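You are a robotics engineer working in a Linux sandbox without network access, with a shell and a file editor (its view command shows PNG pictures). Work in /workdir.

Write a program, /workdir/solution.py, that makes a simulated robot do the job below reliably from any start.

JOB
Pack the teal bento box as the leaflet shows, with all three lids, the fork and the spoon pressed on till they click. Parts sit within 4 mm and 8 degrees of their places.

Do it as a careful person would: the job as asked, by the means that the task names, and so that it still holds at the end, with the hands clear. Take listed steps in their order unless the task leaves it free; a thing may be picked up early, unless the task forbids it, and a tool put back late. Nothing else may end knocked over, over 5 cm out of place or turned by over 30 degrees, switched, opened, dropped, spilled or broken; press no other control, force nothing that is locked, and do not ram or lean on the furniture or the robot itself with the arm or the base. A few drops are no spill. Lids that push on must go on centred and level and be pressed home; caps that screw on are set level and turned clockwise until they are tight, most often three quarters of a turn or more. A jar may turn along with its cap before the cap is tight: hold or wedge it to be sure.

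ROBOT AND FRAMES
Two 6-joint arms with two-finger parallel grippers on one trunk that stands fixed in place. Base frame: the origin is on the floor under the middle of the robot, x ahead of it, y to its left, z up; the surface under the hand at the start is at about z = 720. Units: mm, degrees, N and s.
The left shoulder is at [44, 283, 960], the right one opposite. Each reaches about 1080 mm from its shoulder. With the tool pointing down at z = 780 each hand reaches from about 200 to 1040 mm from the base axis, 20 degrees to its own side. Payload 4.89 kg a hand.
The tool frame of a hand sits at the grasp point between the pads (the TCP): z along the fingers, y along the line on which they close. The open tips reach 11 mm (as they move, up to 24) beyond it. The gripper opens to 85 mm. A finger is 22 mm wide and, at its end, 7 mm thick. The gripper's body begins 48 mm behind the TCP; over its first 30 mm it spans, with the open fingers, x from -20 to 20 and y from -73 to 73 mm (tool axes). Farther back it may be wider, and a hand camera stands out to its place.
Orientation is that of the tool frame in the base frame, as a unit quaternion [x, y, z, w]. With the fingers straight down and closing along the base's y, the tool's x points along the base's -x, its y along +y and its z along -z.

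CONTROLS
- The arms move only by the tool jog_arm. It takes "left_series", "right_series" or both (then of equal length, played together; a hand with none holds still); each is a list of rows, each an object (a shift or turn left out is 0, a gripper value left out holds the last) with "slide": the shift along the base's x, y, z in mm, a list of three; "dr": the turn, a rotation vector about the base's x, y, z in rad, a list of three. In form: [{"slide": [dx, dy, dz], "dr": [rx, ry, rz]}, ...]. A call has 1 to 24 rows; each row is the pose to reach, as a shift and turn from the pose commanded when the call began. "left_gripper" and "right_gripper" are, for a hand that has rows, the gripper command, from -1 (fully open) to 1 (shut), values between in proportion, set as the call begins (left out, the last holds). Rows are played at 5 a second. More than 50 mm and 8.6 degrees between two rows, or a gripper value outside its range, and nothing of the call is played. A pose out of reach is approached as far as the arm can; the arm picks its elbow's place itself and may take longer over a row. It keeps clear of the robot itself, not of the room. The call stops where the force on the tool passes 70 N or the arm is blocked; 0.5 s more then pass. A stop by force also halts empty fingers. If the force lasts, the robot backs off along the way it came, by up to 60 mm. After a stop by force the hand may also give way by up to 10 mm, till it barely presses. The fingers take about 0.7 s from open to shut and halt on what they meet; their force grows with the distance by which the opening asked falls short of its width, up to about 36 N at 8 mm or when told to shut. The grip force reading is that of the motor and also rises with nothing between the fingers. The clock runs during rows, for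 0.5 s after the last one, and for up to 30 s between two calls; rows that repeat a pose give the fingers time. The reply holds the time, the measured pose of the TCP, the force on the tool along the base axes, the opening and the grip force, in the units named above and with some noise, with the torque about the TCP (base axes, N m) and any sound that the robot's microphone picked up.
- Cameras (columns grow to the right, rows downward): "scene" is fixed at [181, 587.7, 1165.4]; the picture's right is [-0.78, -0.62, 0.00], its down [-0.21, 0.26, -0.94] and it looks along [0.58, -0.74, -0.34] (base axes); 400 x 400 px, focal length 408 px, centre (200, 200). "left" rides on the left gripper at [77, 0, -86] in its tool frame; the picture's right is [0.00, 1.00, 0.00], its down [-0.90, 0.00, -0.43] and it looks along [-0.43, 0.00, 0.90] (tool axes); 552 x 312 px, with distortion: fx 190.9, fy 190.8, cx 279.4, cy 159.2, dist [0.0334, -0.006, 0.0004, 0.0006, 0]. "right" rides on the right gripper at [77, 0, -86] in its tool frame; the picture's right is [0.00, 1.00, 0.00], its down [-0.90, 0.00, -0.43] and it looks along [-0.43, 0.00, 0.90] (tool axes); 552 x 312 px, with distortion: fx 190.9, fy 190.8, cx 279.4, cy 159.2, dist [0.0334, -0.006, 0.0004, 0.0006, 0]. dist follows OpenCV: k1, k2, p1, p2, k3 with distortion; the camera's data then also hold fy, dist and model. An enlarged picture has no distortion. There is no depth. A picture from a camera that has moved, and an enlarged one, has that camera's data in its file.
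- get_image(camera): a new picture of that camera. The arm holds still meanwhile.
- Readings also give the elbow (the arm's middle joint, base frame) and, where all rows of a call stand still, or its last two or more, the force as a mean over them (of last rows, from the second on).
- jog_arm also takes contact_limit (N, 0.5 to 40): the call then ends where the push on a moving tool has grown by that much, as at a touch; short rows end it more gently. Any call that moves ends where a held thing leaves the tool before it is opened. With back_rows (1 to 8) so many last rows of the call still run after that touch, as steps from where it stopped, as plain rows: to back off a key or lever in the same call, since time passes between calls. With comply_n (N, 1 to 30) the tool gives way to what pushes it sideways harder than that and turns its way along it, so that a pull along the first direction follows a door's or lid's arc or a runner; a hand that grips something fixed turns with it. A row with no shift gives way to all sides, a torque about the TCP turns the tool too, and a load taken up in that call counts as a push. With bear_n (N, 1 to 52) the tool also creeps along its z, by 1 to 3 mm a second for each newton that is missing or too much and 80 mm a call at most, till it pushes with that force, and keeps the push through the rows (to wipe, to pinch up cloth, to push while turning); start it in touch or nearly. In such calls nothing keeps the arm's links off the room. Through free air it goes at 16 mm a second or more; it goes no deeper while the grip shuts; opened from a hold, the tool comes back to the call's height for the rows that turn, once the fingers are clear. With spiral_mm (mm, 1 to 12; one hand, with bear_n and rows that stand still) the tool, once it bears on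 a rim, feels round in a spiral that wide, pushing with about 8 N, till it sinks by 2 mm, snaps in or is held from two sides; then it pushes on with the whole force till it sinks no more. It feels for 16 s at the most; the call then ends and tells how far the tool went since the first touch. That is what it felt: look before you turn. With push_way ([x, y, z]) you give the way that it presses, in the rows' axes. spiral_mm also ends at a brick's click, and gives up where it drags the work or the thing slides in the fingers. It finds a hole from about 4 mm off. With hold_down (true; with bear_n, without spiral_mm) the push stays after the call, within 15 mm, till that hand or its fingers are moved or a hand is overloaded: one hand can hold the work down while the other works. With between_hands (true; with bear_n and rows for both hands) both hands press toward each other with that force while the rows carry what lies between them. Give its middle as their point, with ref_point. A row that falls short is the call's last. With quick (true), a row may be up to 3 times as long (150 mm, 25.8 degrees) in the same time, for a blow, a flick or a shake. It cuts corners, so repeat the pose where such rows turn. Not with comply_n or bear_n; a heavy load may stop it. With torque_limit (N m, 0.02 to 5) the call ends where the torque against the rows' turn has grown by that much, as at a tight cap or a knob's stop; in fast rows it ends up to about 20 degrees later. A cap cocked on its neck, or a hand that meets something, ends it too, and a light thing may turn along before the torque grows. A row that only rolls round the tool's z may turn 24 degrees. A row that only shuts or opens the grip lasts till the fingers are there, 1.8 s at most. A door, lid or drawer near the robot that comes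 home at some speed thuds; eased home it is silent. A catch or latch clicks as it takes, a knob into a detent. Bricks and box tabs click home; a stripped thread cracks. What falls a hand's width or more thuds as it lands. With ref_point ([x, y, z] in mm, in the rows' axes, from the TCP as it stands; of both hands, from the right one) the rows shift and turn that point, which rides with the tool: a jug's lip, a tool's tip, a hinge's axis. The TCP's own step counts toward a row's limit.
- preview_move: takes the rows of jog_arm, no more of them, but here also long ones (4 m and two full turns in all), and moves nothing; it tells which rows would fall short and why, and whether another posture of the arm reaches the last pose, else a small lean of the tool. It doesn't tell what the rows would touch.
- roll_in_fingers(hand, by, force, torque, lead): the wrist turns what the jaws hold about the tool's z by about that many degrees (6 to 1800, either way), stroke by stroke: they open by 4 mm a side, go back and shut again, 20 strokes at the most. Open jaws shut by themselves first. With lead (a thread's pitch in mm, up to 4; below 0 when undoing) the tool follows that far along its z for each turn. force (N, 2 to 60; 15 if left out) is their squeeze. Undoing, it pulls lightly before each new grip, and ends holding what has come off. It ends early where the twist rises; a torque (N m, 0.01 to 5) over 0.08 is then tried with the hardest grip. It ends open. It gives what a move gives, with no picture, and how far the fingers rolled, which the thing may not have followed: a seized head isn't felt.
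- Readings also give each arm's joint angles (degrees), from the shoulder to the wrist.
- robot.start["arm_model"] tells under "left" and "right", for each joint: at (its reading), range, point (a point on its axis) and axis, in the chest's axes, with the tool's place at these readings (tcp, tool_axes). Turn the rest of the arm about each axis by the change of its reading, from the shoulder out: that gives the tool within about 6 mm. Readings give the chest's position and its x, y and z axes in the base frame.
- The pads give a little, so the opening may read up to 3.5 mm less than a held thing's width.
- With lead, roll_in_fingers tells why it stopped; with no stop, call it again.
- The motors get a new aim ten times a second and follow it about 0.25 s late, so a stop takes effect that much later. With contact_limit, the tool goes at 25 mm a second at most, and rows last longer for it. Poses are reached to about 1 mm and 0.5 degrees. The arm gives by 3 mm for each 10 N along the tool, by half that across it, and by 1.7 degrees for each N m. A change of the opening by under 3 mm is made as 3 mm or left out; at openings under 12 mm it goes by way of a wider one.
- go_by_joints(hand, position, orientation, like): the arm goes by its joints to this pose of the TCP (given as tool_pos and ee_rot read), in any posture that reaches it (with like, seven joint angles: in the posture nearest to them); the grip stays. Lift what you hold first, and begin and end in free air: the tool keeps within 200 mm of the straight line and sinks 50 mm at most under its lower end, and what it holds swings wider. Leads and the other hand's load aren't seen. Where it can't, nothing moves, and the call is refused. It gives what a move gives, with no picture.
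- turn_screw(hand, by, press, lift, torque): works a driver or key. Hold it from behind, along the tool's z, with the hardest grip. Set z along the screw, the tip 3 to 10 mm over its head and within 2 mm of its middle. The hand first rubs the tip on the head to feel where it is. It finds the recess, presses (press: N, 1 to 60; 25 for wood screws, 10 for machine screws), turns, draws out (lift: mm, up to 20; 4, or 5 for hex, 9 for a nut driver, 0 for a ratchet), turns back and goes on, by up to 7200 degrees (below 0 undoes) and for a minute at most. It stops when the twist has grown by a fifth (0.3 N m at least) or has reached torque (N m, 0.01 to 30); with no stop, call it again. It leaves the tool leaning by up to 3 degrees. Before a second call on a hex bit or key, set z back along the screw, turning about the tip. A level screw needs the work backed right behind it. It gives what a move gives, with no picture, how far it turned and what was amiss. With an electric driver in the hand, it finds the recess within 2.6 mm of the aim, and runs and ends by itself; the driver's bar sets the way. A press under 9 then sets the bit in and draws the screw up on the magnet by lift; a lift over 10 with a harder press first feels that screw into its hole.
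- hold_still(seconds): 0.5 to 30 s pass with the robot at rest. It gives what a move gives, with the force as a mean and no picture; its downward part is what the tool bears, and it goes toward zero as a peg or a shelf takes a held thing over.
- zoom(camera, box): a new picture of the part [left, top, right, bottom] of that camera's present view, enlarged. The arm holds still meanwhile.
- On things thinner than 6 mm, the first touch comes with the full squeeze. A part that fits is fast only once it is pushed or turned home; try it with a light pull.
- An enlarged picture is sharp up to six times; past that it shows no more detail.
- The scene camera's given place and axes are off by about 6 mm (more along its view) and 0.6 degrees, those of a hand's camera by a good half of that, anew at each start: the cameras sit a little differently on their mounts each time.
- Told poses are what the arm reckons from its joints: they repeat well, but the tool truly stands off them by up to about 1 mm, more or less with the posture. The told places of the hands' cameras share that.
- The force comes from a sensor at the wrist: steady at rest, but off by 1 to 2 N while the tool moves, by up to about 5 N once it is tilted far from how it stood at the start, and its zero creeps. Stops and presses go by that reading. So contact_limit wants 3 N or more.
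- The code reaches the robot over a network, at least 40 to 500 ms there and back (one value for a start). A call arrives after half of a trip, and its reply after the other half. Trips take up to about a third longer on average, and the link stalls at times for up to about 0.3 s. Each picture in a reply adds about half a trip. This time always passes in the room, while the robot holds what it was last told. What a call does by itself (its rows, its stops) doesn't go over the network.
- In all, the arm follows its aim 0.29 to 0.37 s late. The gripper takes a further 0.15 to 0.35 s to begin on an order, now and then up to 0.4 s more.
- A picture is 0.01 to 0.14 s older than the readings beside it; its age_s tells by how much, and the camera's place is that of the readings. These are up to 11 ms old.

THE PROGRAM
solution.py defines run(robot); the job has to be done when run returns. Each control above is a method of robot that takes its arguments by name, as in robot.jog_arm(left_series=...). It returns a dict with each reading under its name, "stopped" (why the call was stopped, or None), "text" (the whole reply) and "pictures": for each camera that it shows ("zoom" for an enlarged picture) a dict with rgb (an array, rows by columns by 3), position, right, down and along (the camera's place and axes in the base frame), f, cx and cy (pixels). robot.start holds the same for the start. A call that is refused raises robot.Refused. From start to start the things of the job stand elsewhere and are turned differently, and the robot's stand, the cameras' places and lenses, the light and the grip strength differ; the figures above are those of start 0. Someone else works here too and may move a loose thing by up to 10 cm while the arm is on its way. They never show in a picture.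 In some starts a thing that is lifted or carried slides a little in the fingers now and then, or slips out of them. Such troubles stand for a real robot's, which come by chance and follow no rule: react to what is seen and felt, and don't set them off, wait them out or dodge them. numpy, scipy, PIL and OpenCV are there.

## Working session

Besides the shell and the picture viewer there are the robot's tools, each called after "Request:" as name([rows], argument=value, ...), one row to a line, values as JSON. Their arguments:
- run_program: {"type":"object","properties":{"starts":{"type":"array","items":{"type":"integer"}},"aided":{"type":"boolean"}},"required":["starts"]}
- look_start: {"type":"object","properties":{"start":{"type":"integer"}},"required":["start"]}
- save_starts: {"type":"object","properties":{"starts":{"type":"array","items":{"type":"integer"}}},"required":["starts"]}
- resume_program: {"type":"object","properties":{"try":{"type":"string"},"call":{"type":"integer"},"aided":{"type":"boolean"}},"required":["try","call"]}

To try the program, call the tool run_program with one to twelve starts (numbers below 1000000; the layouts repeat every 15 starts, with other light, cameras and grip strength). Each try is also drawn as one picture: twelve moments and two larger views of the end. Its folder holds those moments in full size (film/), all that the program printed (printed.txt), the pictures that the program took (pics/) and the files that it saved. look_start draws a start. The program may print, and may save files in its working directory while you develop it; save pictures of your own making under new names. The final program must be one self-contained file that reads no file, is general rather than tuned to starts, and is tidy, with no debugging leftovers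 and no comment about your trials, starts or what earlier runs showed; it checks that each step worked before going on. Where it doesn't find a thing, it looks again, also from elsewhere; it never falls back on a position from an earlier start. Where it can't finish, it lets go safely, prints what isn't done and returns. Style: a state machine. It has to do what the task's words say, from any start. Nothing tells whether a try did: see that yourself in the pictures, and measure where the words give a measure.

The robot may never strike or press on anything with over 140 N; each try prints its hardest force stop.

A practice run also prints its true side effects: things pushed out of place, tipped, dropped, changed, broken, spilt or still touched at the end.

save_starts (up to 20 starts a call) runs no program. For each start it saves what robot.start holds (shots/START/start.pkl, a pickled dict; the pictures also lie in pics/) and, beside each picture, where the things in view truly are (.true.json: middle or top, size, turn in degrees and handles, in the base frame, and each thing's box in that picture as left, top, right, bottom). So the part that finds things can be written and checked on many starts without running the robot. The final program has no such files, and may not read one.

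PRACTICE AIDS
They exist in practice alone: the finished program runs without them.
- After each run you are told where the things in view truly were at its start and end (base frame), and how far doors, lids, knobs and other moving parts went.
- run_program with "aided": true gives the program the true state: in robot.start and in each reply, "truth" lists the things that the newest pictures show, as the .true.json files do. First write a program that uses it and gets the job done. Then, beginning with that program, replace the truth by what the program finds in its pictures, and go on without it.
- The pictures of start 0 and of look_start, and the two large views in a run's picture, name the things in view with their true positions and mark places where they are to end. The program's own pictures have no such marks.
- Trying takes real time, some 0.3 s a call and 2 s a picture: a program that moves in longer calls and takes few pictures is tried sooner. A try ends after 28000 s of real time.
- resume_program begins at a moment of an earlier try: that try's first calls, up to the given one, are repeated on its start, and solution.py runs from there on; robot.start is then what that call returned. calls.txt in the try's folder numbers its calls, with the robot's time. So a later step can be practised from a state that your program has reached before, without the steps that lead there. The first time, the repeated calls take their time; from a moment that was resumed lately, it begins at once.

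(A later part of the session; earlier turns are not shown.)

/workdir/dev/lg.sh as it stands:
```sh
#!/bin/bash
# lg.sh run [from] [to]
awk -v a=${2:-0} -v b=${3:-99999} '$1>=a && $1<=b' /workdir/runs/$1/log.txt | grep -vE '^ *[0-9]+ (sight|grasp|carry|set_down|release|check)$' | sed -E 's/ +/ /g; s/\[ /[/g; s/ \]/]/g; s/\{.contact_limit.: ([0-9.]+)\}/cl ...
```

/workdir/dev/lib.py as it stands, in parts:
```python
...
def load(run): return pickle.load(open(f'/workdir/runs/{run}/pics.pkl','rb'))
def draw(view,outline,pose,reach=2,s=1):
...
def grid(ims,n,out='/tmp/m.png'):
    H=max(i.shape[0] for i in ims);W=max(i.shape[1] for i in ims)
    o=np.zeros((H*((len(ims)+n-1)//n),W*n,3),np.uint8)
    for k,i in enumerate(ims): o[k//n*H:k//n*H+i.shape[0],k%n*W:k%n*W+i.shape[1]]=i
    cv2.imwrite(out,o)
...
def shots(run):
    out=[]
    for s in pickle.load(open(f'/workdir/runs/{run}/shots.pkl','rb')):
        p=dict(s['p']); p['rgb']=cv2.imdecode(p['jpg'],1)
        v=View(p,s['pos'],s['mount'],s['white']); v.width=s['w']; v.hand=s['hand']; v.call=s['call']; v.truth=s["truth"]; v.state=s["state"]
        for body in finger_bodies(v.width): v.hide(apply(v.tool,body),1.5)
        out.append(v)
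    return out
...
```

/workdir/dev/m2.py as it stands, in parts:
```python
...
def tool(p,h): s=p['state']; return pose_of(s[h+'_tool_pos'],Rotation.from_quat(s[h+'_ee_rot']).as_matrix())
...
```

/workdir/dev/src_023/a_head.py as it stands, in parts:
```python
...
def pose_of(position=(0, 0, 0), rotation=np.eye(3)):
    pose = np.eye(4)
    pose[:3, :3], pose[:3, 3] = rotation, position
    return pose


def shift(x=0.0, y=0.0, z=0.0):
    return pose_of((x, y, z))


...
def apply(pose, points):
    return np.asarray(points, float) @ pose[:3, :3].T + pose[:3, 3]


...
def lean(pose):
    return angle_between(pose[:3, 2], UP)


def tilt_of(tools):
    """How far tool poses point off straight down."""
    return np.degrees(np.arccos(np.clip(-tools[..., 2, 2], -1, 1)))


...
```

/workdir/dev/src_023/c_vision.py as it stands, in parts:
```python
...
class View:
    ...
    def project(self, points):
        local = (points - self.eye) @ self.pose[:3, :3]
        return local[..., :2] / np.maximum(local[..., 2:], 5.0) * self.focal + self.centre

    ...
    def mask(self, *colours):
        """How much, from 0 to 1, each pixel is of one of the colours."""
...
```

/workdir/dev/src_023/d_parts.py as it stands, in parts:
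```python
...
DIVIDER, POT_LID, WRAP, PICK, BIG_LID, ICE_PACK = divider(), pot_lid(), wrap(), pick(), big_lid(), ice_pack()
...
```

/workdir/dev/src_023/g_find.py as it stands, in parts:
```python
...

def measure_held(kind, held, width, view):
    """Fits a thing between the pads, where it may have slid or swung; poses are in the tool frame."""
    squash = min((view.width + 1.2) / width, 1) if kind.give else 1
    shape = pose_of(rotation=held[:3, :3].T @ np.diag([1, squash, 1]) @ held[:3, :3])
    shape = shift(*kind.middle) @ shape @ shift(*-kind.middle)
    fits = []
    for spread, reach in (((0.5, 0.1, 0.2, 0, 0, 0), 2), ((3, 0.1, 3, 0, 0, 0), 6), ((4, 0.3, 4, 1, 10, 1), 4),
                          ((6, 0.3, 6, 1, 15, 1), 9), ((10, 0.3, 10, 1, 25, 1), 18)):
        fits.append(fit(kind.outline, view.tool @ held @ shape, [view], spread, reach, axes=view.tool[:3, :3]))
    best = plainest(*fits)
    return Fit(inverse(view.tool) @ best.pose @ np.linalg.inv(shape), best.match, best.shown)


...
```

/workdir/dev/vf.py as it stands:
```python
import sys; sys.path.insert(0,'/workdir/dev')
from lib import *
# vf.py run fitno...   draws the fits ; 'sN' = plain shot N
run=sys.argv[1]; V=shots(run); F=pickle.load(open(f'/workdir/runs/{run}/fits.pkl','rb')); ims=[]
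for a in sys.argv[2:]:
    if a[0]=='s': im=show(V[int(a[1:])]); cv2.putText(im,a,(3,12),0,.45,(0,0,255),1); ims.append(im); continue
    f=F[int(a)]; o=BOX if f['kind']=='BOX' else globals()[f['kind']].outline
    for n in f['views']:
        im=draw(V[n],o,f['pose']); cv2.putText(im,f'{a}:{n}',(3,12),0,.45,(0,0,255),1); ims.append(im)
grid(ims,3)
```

View /tmp/m.png

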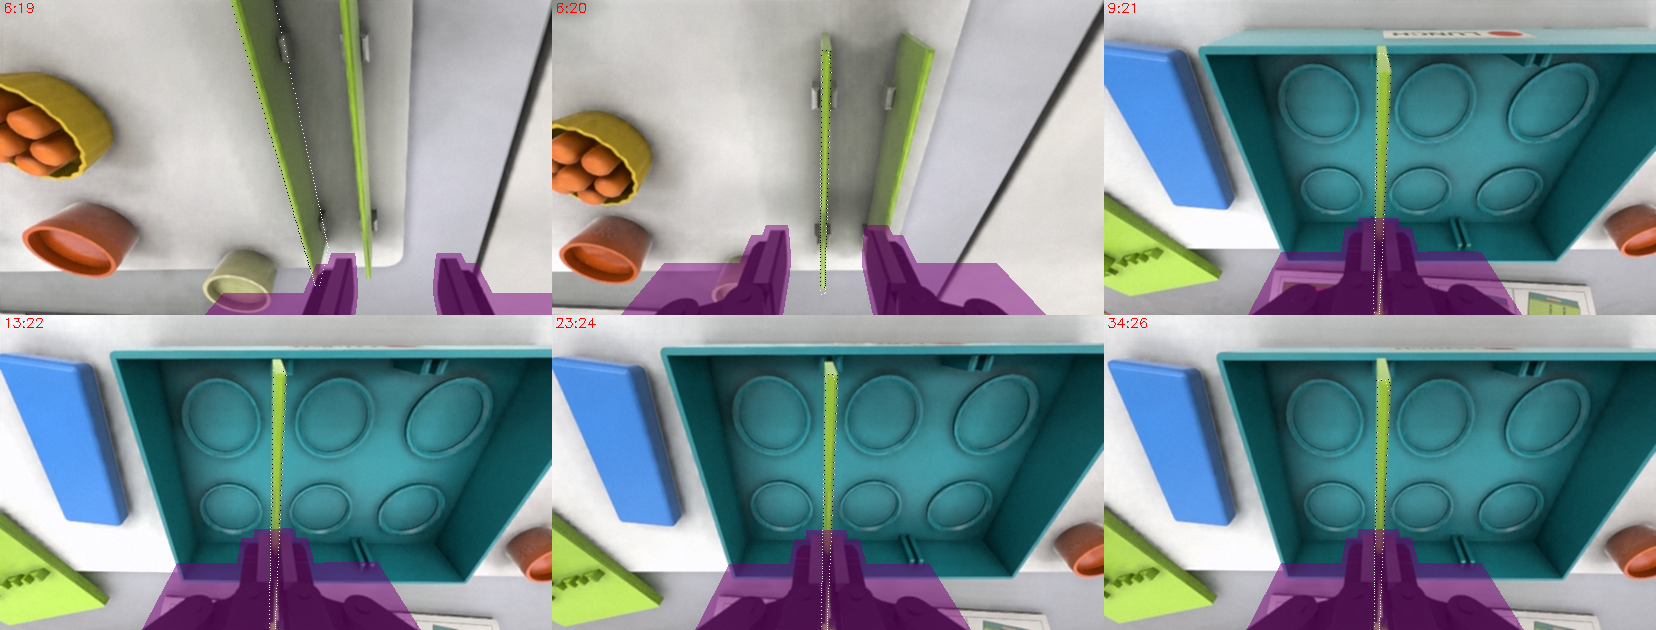

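```bash
cd /workdir; W=190 dev/lg.sh 023_start27 215 226; echo; for s in 22 23 26 27 28 29 30 31 33 34 35; do W=200 dev/lg.sh 023_start$s | awk -v s=$s '/=====/{n=$3" "$4} /measure_held/{ if ($0 !~ / m \*/) print s,n,$0}' | sed -E 's/measure_held //; s/sh [0-9.]+ \[[^]]*\] //'; done
```

```text
 216 fit#150 measure [61, 62] m 91 90 92 90 91 *88 sh 0.68 [759.3 -30. 733.1] lean 0.0 d [-0.2 -0.2 -0.] rot [0.1 0. -2.7]
 216 judged broccoli cup [0.7 0. 0.] True -> choose
 216 ===== back wrap try 1 L cost 3.9 w 42 room 14.0 tilt 2 0 [598. 24.7 743.4]
 220 fit#156 measure [63, 64] m 100 100 100 100 100 *98 sh 1.00 [597.9 24.3 729.1] lean 0.0 d [0.3 -0.2 -1.6] rot [1. -1.7 0.9]
 222 l cl6 [597.9 24.5 761.1] F [0. -0.6 -0.7] w 61.6 0.1 
 223 l [597.8 24.5 761.3] F [0.2 -0.3 -0.2] w 39.8 1.5 
 225 fit#161 measure_held [65] m 83 82 82 81 *92 sh 0.59 [833.8 45.1 793.1] lean 22.8 d [0.3 -0.5 4.7] rot [-17.3 -15.4 -0.1]

22 right divider  60 fit#8 [21] m 94 *100 98 100 96 lean 0.3 d [1.2 -0. 0.1] rot [0. -0. 0.]
22 left divider  80 fit#25 [26] m 93 *98 100 96 100 lean 0.5 d [1. -0. -0.3] rot [0. -0. 0.]
22 tofu pot's  231 fit#168 [68] m 69 *95 94 94 94 lean 0.1 d [-0.1 -0.1 1.9] rot [-0. -0. -0.]
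22 back wrap  299 fit#226 [85] m 61 *100 100 100 100 lean 0.2 d [0.1 0.2 -2.4] rot [-0. 0. 0.]
22 back wrap's  358 fit#289 [100] m 80 *98 98 98 98 lean 0.3 d [-0.2 -0. 1.1] rot [0. -0. 0.]
22 front wrap's  394 fit#325 [109] m 35 68 72 *88 35 lean 28.1 d [2.1 0.1 2.1] rot [1.7 -27.8 0.]
22 spoon try  513 fit#461 [147] m 81 85 *99 99 99 lean 1.0 d [-0. 0.4 -1.1] rot [0.8 -0. -0.4]
23 pepper pot  96 fit#43 [31] m 28 48 *80 81 80 lean 8.9 d [-3.9 5.1 -3.7] rot [6.4 6.3 0.]
23 tofu pot  116 fit#61 [36] m 45 46 62 *84 63 lean 6.2 d [-1.8 -2.6 -1.6] rot [-5.3 3.3 0.]
23 pepper pot's  137 fit#76 [41] m 9 *100 99 99 100 lean 0.3 d [0.2 0.2 5.8] rot [0. 0. -0.]
26 right divider  60 fit#8 [21] m 94 *98 100 100 100 lean 0.3 d [1.1 0. 0.] rot [-0. 0. -0.]
26 pepper pot's  184 fit#101 [53] m 74 *100 100 100 100 lean 0.4 d [-0.5 -0.5 2.] rot [0. 0. 0.]
26 tofu pot's  210 fit#125 [60] m 54 *93 92 92 92 lean 0.4 d [-0.2 0.3 2.6] rot [0. -0. -0.]
26 front wrap's  362 fit#260 [98] m 49 60 70 77 *87 lean 16.4 d [1.7 -0. 0.5] rot [0.3 -16.3 0.1]
26 big lid  388 fit#286 [107] m 92 *100 100 100 100 lean 0.1 d [-0.1 0. 0.7] rot [0. 0. 0.]
26 spoon try  451 fit#345 [124] m 80 *93 98 98 98 lean 0.1 d [0.1 -0. 1.1] rot [-0. 0. 0.]
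26 spoon try  490 fit#398 [135] m 73 75 *100 100 100 lean 0.6 d [0.1 0.1 1.6] rot [-0.8 0.2 0.6]
27 right divider  55 fit#9 [21] m 63 69 *98 100 96 lean 0.6 d [1.7 0. 0.1] rot [-0.2 0.5 -0.5]
27 tofu pot's  161 fit#101 [48] m 72 85 *97 97 97 lean 2.4 d [0.1 -0.1 2.2] rot [-1.7 -1.5 -0.]
27 back wrap  225 fit#161 [65] m 83 82 82 81 *92 lean 22.8 d [0.3 -0.5 4.7] rot [-17.3 -15.4 -0.1]
27 back wrap  255 fit#184 [70] m 56 79 *87 90 87 lean 3.2 d [1.1 -1.2 -2.1] rot [-2.6 -1.8 -0.]
28 back wrap's  274 fit#202 [77] m 82 *94 94 94 94 lean 0.1 d [0. -0. 1.] rot [0. -0. 0.]
28 front wrap's  311 fit#232 [85] m 90 88 *92 98 98 lean 0.3 d [0.3 0.2 -0.9] rot [-0.2 0.1 0.]
28 spoon try  401 fit#319 [111] m 90 *94 99 99 99 lean 0.3 d [0. -0.2 0.9] rot [-0. 0. 0.]
29 pepper pot's  133 fit#76 [41] m 77 *95 94 94 94 lean 0.2 d [-0.1 0.1 1.6] rot [0. -0. -0.]
29 tofu pot's  161 fit#100 [48] m 44 *92 91 90 90 lean 0.1 d [-0.2 0.3 3.5] rot [-0. -0. 0.]
29 broccoli cup  324 fit#283 [101] m 85 *100 98 98 98 lean 0.5 d [-0.3 -0.4 0.5] rot [0. 0. 0.]
30 right divider  57 fit#9 [21] m 84 89 *96 98 98 lean 0.8 d [0.7 -0.2 0.9] rot [-0.3 -0.4 0.2]
30 pepper pot's  140 fit#76 [41] m 75 *100 100 100 100 lean 0.2 d [0.1 0.1 1.8] rot [0. 0. 0.]
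30 tofu pot's  166 fit#100 [48] m 81 *95 95 96 96 lean 0.4 d [-0.3 0.3 1.6] rot [-0. 0. 0.]
30 front wrap  274 fit#201 [82] m 87 87 *90 88 95 lean 1.4 d [0.6 0.5 -0.1] rot [1.4 -0.9 -0.]
30 front wrap's  327 fit#246 [95] m 94 *100 100 100 100 lean 90.0 d [-0.1 0.6 0.6] rot [0. -0. 0.]
30 front wrap's  344 fit#262 [99] m 76 *100 100 100 100 lean 0.4 d [0.7 0.1 0.7] rot [-0. 0. -0.]
30 spoon try  433 fit#350 [125] m 87 *94 99 99 99 lean 0.2 d [-0. -0. 1.] rot [-0. -0. -0.]
31 left divider  78 fit#26 [26] m 78 78 *100 100 96 lean 0.3 d [-0.2 0. 0.4] rot [0. 0.3 -0.5]
31 tofu pot's  179 fit#111 [51] m 81 *97 96 96 96 lean 0.3 d [-0. 0. 1.1] rot [0. -0. 0.]
31 back wrap  243 fit#169 [68] m 94 *100 100 100 100 lean 0.3 d [0.7 0.9 -1.1] rot [0. 0. -0.]
31 back wrap's  280 fit#203 [78] m 92 *100 100 100 100 lean 90.1 d [-0. 0. 1.6] rot [0. -0. 0.]
31 front wrap's  312 fit#232 [86] m 63 *100 100 100 100 lean 89.9 d [-0.6 -0.6 1.] rot [0. -0. 0.]
31 spoon try  421 fit#331 [115] m 88 *95 100 100 100 lean 0.4 d [0. -0.1 1.] rot [-0. 0. 0.]
33 pepper pot's  135 fit#76 [41] m 61 *96 96 96 96 lean 0.1 d [0.4 -0.4 2.2] rot [0. -0. -0.]
33 front wrap's  324 fit#248 [97] m 71 *100 100 100 100 lean 89.8 d [0.8 0.7 0.8] rot [0. -0. -0.]
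33 ice pack  386 fit#305 [114] m 80 *89 95 95 95 lean 0.4 d [-0. 2.3 -1.] rot [-0. -0. 0.]
33 spoon try  430 fit#348 [126] m 87 91 *99 99 99 lean 1.2 d [-0. 0.1 1.5] rot [-0.9 -0.1 -0.5]
34 left divider  86 fit#32 [27] m 91 92 91 *98 98 lean 0.5 d [4.2 -0.2 0.6] rot [-0.5 0. -0.2]
34 pepper pot's  152 fit#84 [46] m 88 *97 97 97 97 lean 0.2 d [-0.2 0.1 1.5] rot [-0. 0. 0.]
34 back wrap's  295 fit#211 [83] m 82 *100 100 100 100 lean 0.2 d [-1.9 0. -0.5] rot [0. -0. -0.]
34 spoon try  428 fit#335 [119] m 80 93 *99 99 99 lean 0.6 d [0.1 0.3 1.6] rot [-0.9 0.1 0.2]
35 tofu pot  136 fit#75 [40] m 35 *46 55 45 45 lean 0.3 d [2.9 -0.7 -2.5] rot [0. 0. -0.]
35 tofu pot  138 fit#80 [41] m 33 *52 55 49 55 lean 0.3 d [2.1 -0.5 -2.1] rot [0. 0. 0.]
35 tofu pot's  200 fit#132 [56] m 82 *99 97 97 97 lean 0.6 d [-0.2 0.1 1.6] rot [0. -0. -0.]
35 front wrap's  339 fit#258 [92] m 93 *94 99 99 99 lean 90.1 d [0.7 -0.7 0.3] rot [0. -0. -0.]
35 front wrap's  356 fit#271 [95] m 41 54 61 *75 75 lean 12.5 d [1.5 0.2 0.4] rot [-0.7 -12.8 0.]
35 spoon try  456 fit#364 [123] m 87 93 *99 99 99 lean 0.6 d [0.1 0. 1.3] rot [-0.6 0.1 0.3]
```

```bash
cd /workdir; W=170 dev/lg.sh 023_start29 135 200 | grep -v "w [0-9.]* 0\.[01] $" | head -40; echo ...; W=190 dev/lg.sh 023_start29 365 490 | grep -vE "^[ 0-9]+ [lr] (cl6 )?\[.*[0-9] $"
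```

```text
 135 r cl6 [834.7 -55. 784.] F [-0.1 0.3 -0.2] w 53.7 28.5 
 136 r cl8 [834.3 -54.8 777.3] F [0.5 0. 1.9] w 53.7 29.2 row 17 : 
 138 left at [-0.1 0. 2.2] rot [0.4 0.1 0.1]
 142 fit#81 measure [42, 43] m *87 88 88 88 87 56 sh 1.00 [833.5 -54.7 756.9] lean 0.0 d [-0.4 -0.5 -0.5] rot [-0.4 -0.1 -5.8]
 142 judged pot lid [0.7 1.7 0.] False -> press
 142 press
 144 r cl6 [833. -54.5 792.6] F [0. -0.1 -0.5] w 0.0 26.5 
 145 r cl35 [835.2 -53.8 789.4] F [-1.5 -0.4 3.4] w 0.0 23.0 heard: snap | row 22 : 
 150 fit#92 measure [44, 45] m 85 84 84 84 85 *85 sh 1.00 [835.3 -54.2 755.1] lean 0.0 d [1.8 0.5 -1.2] rot [0. 0. -3.1]
 150 judged pot lid [1.3 -0. 0.] True -> choose
 151 ===== tofu pot's lid try 1 L cost 8.3 w 53.6 room 12.5 tilt 7 8 [651. 342.5 731.8]
 155 fit#98 measure [46, 47] m 96 96 96 96 96 *96 sh 1.00 [650.2 342.8 729.] lean 0.0 d [-0.9 0.3 1.9] rot [-1.4 0.4 0.3]
 158 l [649.3 344.1 751.7] F [0.6 1.3 -0.1] w 52.7 26.3 
 161 fit#100 measure_held [48] m 44 *92 91 90 90 sh 0.68 [761. -54.7 792.6] lean 0.1 d [-0.2 0.3 3.5] rot [-0. -0. 0.]
 161 fit#104 TOFU_POT [48] m 0.40 sh 0.03 [760.6 -55.2 733.] lean 0.0 d [0.1 -0.1 0.] rot [0. 0. 0.]
 163 l cl6 [761.5 -55.7 784.] F [-0.1 0.3 -0.3] w 52.4 26.9 
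 164 l cl8 [761.9 -56. 777.8] F [0.6 0.6 2.5] w 52.4 27.0 row 16 : 
 164 !! Blocked('the pot lid did not enter its seat')
 164 recover
 166 -> carry pot lid
 168 fit#105 measure_held [49] m *91 91 91 91 91 sh 0.68 [759.9 -55.2 790.7] lean 0.5 d [0. 0. 0.] rot [-0. -0. -0.]
 168 fit#110 TOFU_POT [49] m 0.00 sh 0.00 [760.5 -55.1 733.] lean 0.0 d [0. 0. 0.] rot [0. 0. 0.]
 170 l cl6 [761.2 -57. 782.1] F [0.4 -0.4 -0.6] w 52.4 26.0 
 171 l cl8 [761.4 -56.7 778.] F [0.5 0.1 2.4] w 52.4 27.1 row 15 : 
 171 !! Blocked('the pot lid did not enter its seat')
 171 recover
 173 -> carry pot lid
 175 fit#111 measure_held [50] m *91 91 92 92 92 sh 0.68 [760.5 -55.6 790.7] lean 0.1 d [0. 0. 0.] rot [-0. -0. -0.]
 175 fit#116 TOFU_POT [50] m 0.00 sh 0.00 [760.5 -55.1 733.] lean 0.0 d [0. 0. 0.] rot [0. 0. 0.]
 177 l cl6 [763. -56.7 783.4] F [0.6 0.2 0.2] w 52.4 26.8 
 178 l cl8 [762.4 -56.6 781.6] F [0.5 0.3 0.1] w 52.4 26.6 row 9 : 
 178 !! Blocked('the pot lid did not enter its seat')
 178 recover
 180 -> carry pot lid
 182 fit#117 measure_held [51] m *90 92 91 91 91 sh 0.68 [760.9 -54.7 790.8] lean 0.0 d [0. -0.1 -0.2] rot [0. 0. -0.]
 182 fit#122 TOFU_POT [51] m 0.00 sh 0.00 [760.5 -55.1 733.] lean 0.0 d [0. 0. 0.] rot [0. 0. 0.]
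 184 l cl6 [760.4 -56.3 783.5] F [0.2 0.5 -0.3] w 52.4 26.5 
 185 l cl8 [760.7 -57.6 777.4] F [0.6 0.5 2.7] w 52.4 26.5 row 11 : 
 187 left at [-0.8 -1.3 3.] rot [0.1 -0.1 -0.3]
 191 fit#123 measure [52, 53] m *86 86 86 86 86 60 sh 1.00 [759.4 -56.2 756.8] lean 0.0 d [-0.3 0.2 -1.2] rot [-0.1 0.1 -1.8]
...
 366 l cl5 [760.4 94.4 765.] F [0. 0.6 -0.7] w 39.4 1.1 
 368 left at [-0.1 0.1 0.4] rot [0.1 0.1 -0.1]
 372 fit#331 measure [113, 114] m 95 95 95 96 95 *95 sh 0.66 [760.9 94.2 733.] lean 0.0 d [0.8 -0.6 -0.4] rot [-0.1 -0.1 -2.8]
 372 judged wrap [0.9 -0. 0.] True -> choose
 372 cpu 9s
 372 ===== back wrap's pick try 1 L cost 16.8 staged w 12.7 room 3.8 tilt 16 16 [565. 86.7 725.6]
 376 fit#337 measure [115, 116] m 100 100 100 100 100 *100 sh 1.00 [561.5 103.4 726.3] lean 90.0 d [0.9 -0.3 0.9] rot [0.5 0.1 -1.7]
 382 fit#338 measure_held [117] m *95 95 95 93 93 sh 0.51 [655.9 155.7 783.5] lean 89.8 d [0.2 0.2 0.1] rot [0. -0. -0.]
 385 l cl5 [673.1 173.8 755.8] F [0.8 0.1 -0.4] w 12.2 26.9 
 387 left at [-0.6 0.4 0.] rot [-0.3 -0. 0.2]
 391 fit#348 measure [118, 119] m 100 100 100 100 100 *100 sh 1.00 [655.4 155.6 735.3] lean 90.0 d [-0. -0.3 -0.] rot [0.2 -0.2 -0.6]
 391 judged pick [180.9 -20.7 90.] False -> choose
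 391 ===== back wrap's pick try 2 L cost 11.4 w 12.7 room 14.0 tilt 56 34 [667.8 167.9 735.3]
 396 fit#349 measure_held [120] m *98 98 98 98 98 sh 0.53 [833.9 94.7 777.3] lean 0.5 d [0.2 -0. 0.2] rot [0. 0. 0.]
 396 fit#354 WRAP [120] m 0.94 sh 0.55 [832.8 94.7 734.3] lean 0.0 d [-0.6 -0.4 -0.] rot [0. -0. 0.]
 399 l cl5 [815.3 93.6 787.] F [-0.1 -0.6 -0.6] w 12.9 28.0 
 401 left at [0.2 -0.2 -0.] rot [-0.3 -0. -0.1]
 405 fit#360 measure [121, 122] m 69 68 26 66 70 *70 sh 0.66 [832.2 94.5 738.5] lean 0.0 d [-0.7 0. -8.] rot [0.3 0. -2.2]
 405 judged pick [0.6 -0. 0.] True -> choose
 405 cpu 4s
 405 make_room
 405 -> survey pick
 405 survey
 422 fit#361 BOX [123, 124, 125, 126, 127, 128, 129, 130] m 0.93 sh 0.35 [797.7 19.4 729.1] lean 0.0 d [0.7 -0.8 -0.] rot [0. 0. 0.]
 422 cpu 4s
 422 found [('pick', 907, 39, 735)]
 422 examine
 432 search#2 [131, 132, 133, 134] m 0.96 fit#367
 432 cpu 7s
 432 examined pick judge [907.5 40.1 735.3] lean 90 TRUE red food pick [908.0, 40.0, 735.0] 88 165.0
 432 judged pick [156.3 -19.3 90.] False -> choose
 432 cpu 4s
 432 make_room
 432 -> survey pick
 432 survey
 451 fit#410 BOX [135, 136, 137, 138, 139, 140, 141, 142] m 0.84 sh 0.33 [797.9 19.7 729.1] lean 0.0 d [0.8 -0.5 0.] rot [-0. -0. -0.]
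 451 cpu 5s
 451 found [('pick', 908, 40, 736)]
 451 examine
 461 search#3 [143, 144, 145, 146] m 0.94 fit#446
 461 cpu 6s
 461 examined pick judge [907.6 40. 735.3] lean 90 TRUE red food pick [908.0, 40.0, 735.0] 88 165.0
 461 judged pick [156.4 -19.3 90.] False -> choose
 461 cpu 4s
 461 make_room
 461 -> survey pick
 461 survey
 479 fit#459 BOX [147, 148, 149, 150, 151, 152, 153, 154] m 0.77 sh 0.38 [797.5 19. 729.1] lean 0.0 d [0.5 -1.2 0.] rot [-0. 0. -0.]
 479 cpu 5s
 479 found [('pick', 907, 40, 736)]
 479 examine
 489 search#4 [155, 156, 157, 158] m 0.95 fit#465
 489 cpu 6s
 489 examined pick judge [907.5 39.9 735.3] lean 90 TRUE red food pick [908.0, 40.0, 735.0] 88 165.0
 489 judged pick [156.3 -19.3 90.] False -> choose
 489 cpu 4s
```

```bash
cd /workdir; python dev/vf.py 023_start27 157 161 184; cp /tmp/m.png /tmp/a.png; python dev/vf.py 023_start35 74 75 76; cp /tmp/m.png /tmp/b.png;  python dev/vf.py 023_start22 325; cp /tmp/m.png /tmp/c.png; python dev/vf.py 023_start26 260; cp /tmp/m.png /tmp/d.png; python dev/vf.py 023_start35 271; python - <<'EOF'
import cv2,numpy as np
r=[cv2.imread(f'/tmp/{n}.png') for n in 'abcdm']
cv2.imwrite('/tmp/m.png',np.vstack([r[0],r[1],np.hstack([x[:,:552] for x in r[2:]])]))
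import sys; sys.path.insert(0,'/workdir/dev')
from lib import *
V=shots('023_start27')
for v in V[65:71]:
    print([(t['centre'],t['tilt']) for t in v.truth if 'wrap' in t['name'] and t['centre'][2]>760], v.tool[:3,3], tilt_of(v.tool))
for r,n in(('023_start22',109),('023_start26',98),('023_start35',95)):
    v=shots(r)[n]; print([(t['centre'],t['tilt']) for t in v.truth if 'pick' in t['name'] and t['centre'][2]>760])
EOF
grep -h "=====\|left at" runs/023*/log.txt | awk '/=====/{n=$3; if($4!="try")n=$4; if($5!="try"&&$4!="try")n=$5; st=($0~/staged/)} /left at/{ if(!st){gsub(/[][]/," "); a[n]=a[n]" "$6}} END{for(k in a)print k":"a[k]}'
```

```text
[([834.0, 45.0, 801.0], 1)] [833.4  45.5 820.6] 0.26632710956104416
[([791.0, 65.0, 796.0], 23)] [796.1  60.1 814. ] 23.101993676882365
[([790.0, 66.0, 796.0], 24)] [795.4  60.6 814.3] 22.760092164907896
[([791.0, 65.0, 795.0], 25)] [795.9  59.8 814.8] 23.080916899097787
[([792.0, 64.0, 794.0], 25)] [796.5  59.2 813.8] 23.07606558158981
[([792.0, 64.0, 793.0], 28)] [796.1  59.4 814.5] 22.901364013495186
[([861.0, -55.0, 797.0], 2)]
[([861.0, -7.0, 794.0], 2)]
[([861.0, -5.0, 795.0], 1)]
divider: 0.5 -0.5 0.2 -0.1 1. 0.3 0.4 0.1 0. 0.1 -0.1 0.1 1. 0.2 -0.1 0.7 -0. 0.1 -0.3 0.7 -0.1 -0.1
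lid: 1.7 2.6 0.1 1.6 1.6 -0.1 2.7 2.6 0.5 1.6 2.1 1.3 1. -0.1 2.2 3. 2. 2.3 -0.1 1. 1.8 0. 2.4 1.8 -0.4 2.2 1. 0.1 1.3 1.1 1.4
pack: -0.1 -0.2 0.2 -0.1 -0.2 -0. -1.3 1.1 -0.2
pot: 0.1 0.1 1. 0.5 0.4 0.6 0.4 0.4 0. 0.4 -0.1 -0.2 0.3 0.1 0.2 1.2 -0. 0.3 0.2 0. 0. 0.1
pick: 0.3 5.4 0.3 0.7 -0.6 0.3 0.7 0.3 0.3 -0. -0.2 -0.1 0.3 0.7 -0. 0.5 -0.3 -0. 0.2 0.1
spoon: 2.5 1. 2.3 3.6 1.8 2.1 2. 2.7 2.7 2.4
wrap: 0.4 0.2 1.1 0.4 0.2 0.3 0.4 0.4 0.1 0.4 0.1 -0.1 0.7 0.3 0.7 0.3 -0.1 0.1 0.4 -0.1
cup: -0. 0.6 0.1 0.3 0.3 0.4 1.3 0. 0.1 -0.2 -0. 0.4 0.2 -0.1 0.1 1.4 0.1 0.2 0.8 0.4 0.1 0.
fork: 1.1 1. 1.1 1.2 1. 0.9 1.4 0.7 1.4
```

View /tmp/m.png

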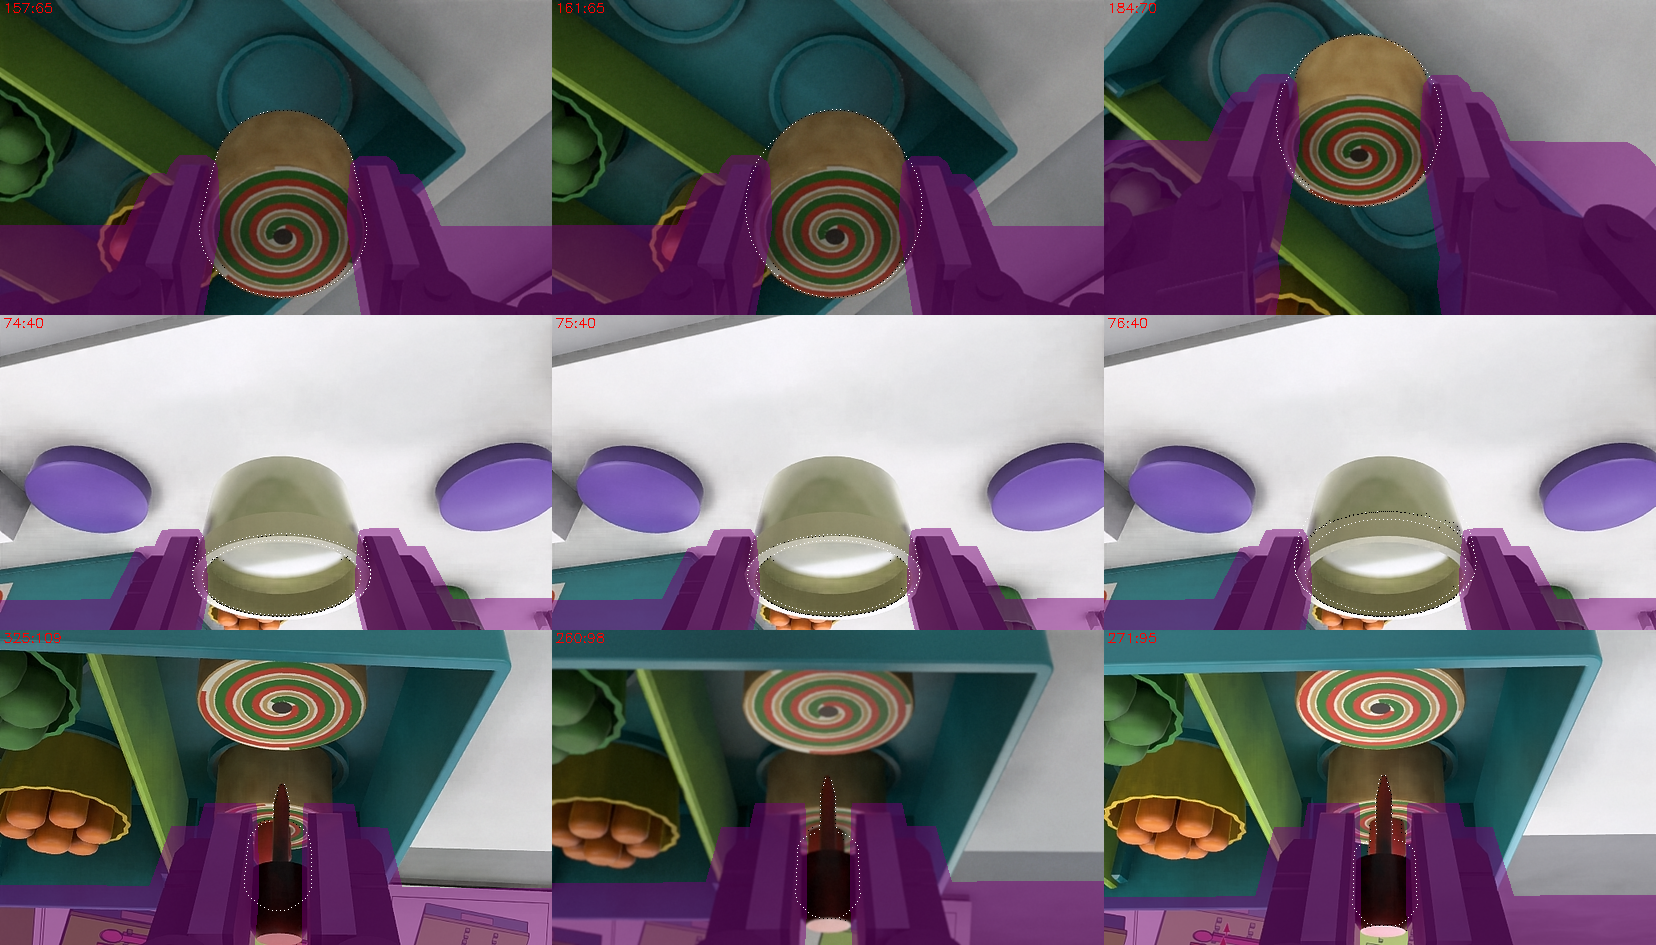

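```bash
cd /workdir; cat > dev/t9.py <<'EOF'
import sys; sys.path.insert(0,'/workdir/dev')
from lib import *
KEY={'DIVIDER':'divider','TOFU_POT':'tofu','PEPPER_POT':'pepper','POT_LID':'pot lid','CARROT_CUP':'carrot','BROCCOLI_CUP':'broccoli','WRAP':'wrap','PICK':'food pick','BIG_LID':'bento lid','ICE_PACK':'ice','FORK':'fork','SPOON':'spoon'}
out=[]
for d in sys.argv[1:]:
    run=d.split('/')[-1]; S=pickle.load(open(f'runs/{run}/shots.pkl','rb')); F=pickle.load(open(f'runs/{run}/fits.pkl','rb'))
    done=set(); last=None
    for i,f in enumerate(F):
        n=f['views'][0]
        if f['state']!='carry' or n in done or f['kind']=='BOX': continue
        done.add(n); k=globals()[f['kind']]; s=S[n]
        first=S[n-1]['state']!='carry'
        U,_,Vt=np.linalg.svd(f['start'][:3,:3]); nominal=pose_of(apply(f['start'],k.middle),U@Vt)@shift(*-k.middle)
        T=[t for t in s['truth'] or [] if KEY[f['kind']] in t['name'] and 'centre' in t]
        if not T: continue
        t=min(T,key=lambda t:np.linalg.norm(t['centre']-apply(nominal,k.middle)))
        out.append(dict(run=run,n=n,i=i,kind=f['kind'],shot=s,nominal=nominal,true=t,first=first))
pickle.dump(out,open('/tmp/held.pkl','wb')); print(len(out))
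for o in out:
    k=globals()[o['kind']]; d=o['true']['centre']-apply(o['nominal'],k.middle); dt=o['true']['tilt']-lean(o['nominal'])
    if o['first'] and (np.linalg.norm(d)>(2.6 if k is not POT_LID else 4) or abs(dt)>4): print(o['run'],o['n'],o['kind'],d.round(1),'tilt',o['true']['tilt'],'nom %.0f'%lean(o['nominal']))
EOF
python dev/t9.py runs/020* runs/023* runs/019*
```

```text
Traceback (most recent call last):
  File "/workdir/dev/t9.py", line 12, in <module>
    first=S[n-1]['state']!='carry'
          ~~~~~~^^^^^^^^^
KeyError: 'state'
```

```bash
cd /workdir; python dev/t9.py runs/020* runs/023*
```

```text
337
020_start15 21 DIVIDER [ 1.   0.2 -4.5] tilt 0 nom 0
020_start20 93 PICK [  1.    0.4 -18.6] tilt 2 nom 180
020_start21 76 WRAP [-1.6  1.1 -1.3] tilt 7 nom 0
020_start21 79 WRAP [ -1.8   2.5 -10.1] tilt 7 nom 0
020_start21 82 WRAP [-0.2  0.4  3.1] tilt 9 nom 0
020_start24 58 CARROT_CUP [ 0.7 -1.5 -2.2] tilt 0 nom 0
020_start24 89 PICK [ 1.1 -0.5 -2.3] tilt 1 nom 0
020_start24 122 POT_LID [ 0.2 -0.3  1.7] tilt 117 nom 0
023_start22 85 WRAP [-0.2  0.7 -3. ] tilt 0 nom 0
023_start22 147 SPOON [-0.4  0.5 -2.7] tilt 2 nom 0
023_start23 31 PEPPER_POT [-1.6  3.3 -4. ] tilt 12 nom 0
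023_start23 36 TOFU_POT [-1.5 -2.6 -2.5] tilt 6 nom 1
023_start23 41 POT_LID [0.7 0.5 6.2] tilt 1 nom 0
023_start25 21 DIVIDER [-6.4 -0.1 -0.3] tilt 0 nom 0
023_start26 21 DIVIDER [ 2.1  1.2 -2. ] tilt 1 nom 0
```

```bash
cd /workdir; python - <<'EOF'
import sys; sys.path.insert(0,'/workdir/dev')
from lib import *
ims=[]
for r,n in(('023_start22',109),('023_start26',98),('023_start35',95)):
    v=shots(r)[n]; F=pickle.load(open(f'runs/{r}/fits.pkl','rb')); f=next(f for f in F if f['views']==[n])
    c=v.project(apply(f['start'],PICK.middle)).astype(int); s=4
    im=draw(v,PICK.outline,f['start'],2,s); m=(cv2.resize(v.mask('red'),None,fx=s,fy=s)*255).astype('u1')[...,None].repeat(3,2)
    g=(np.clip(cv2.resize(v.rgb,None,fx=s,fy=s)*2.5,0,1)*255).astype('u1')[...,::-1]
    y0=max(0,(c[1]-80)*s); ims.append(np.hstack([a[y0:y0+190*s,(c[0]-22)*s:(c[0]+22)*s] for a in (im,g,m)]))
grid(ims,3)
EOF
```

```text
(no output)
```

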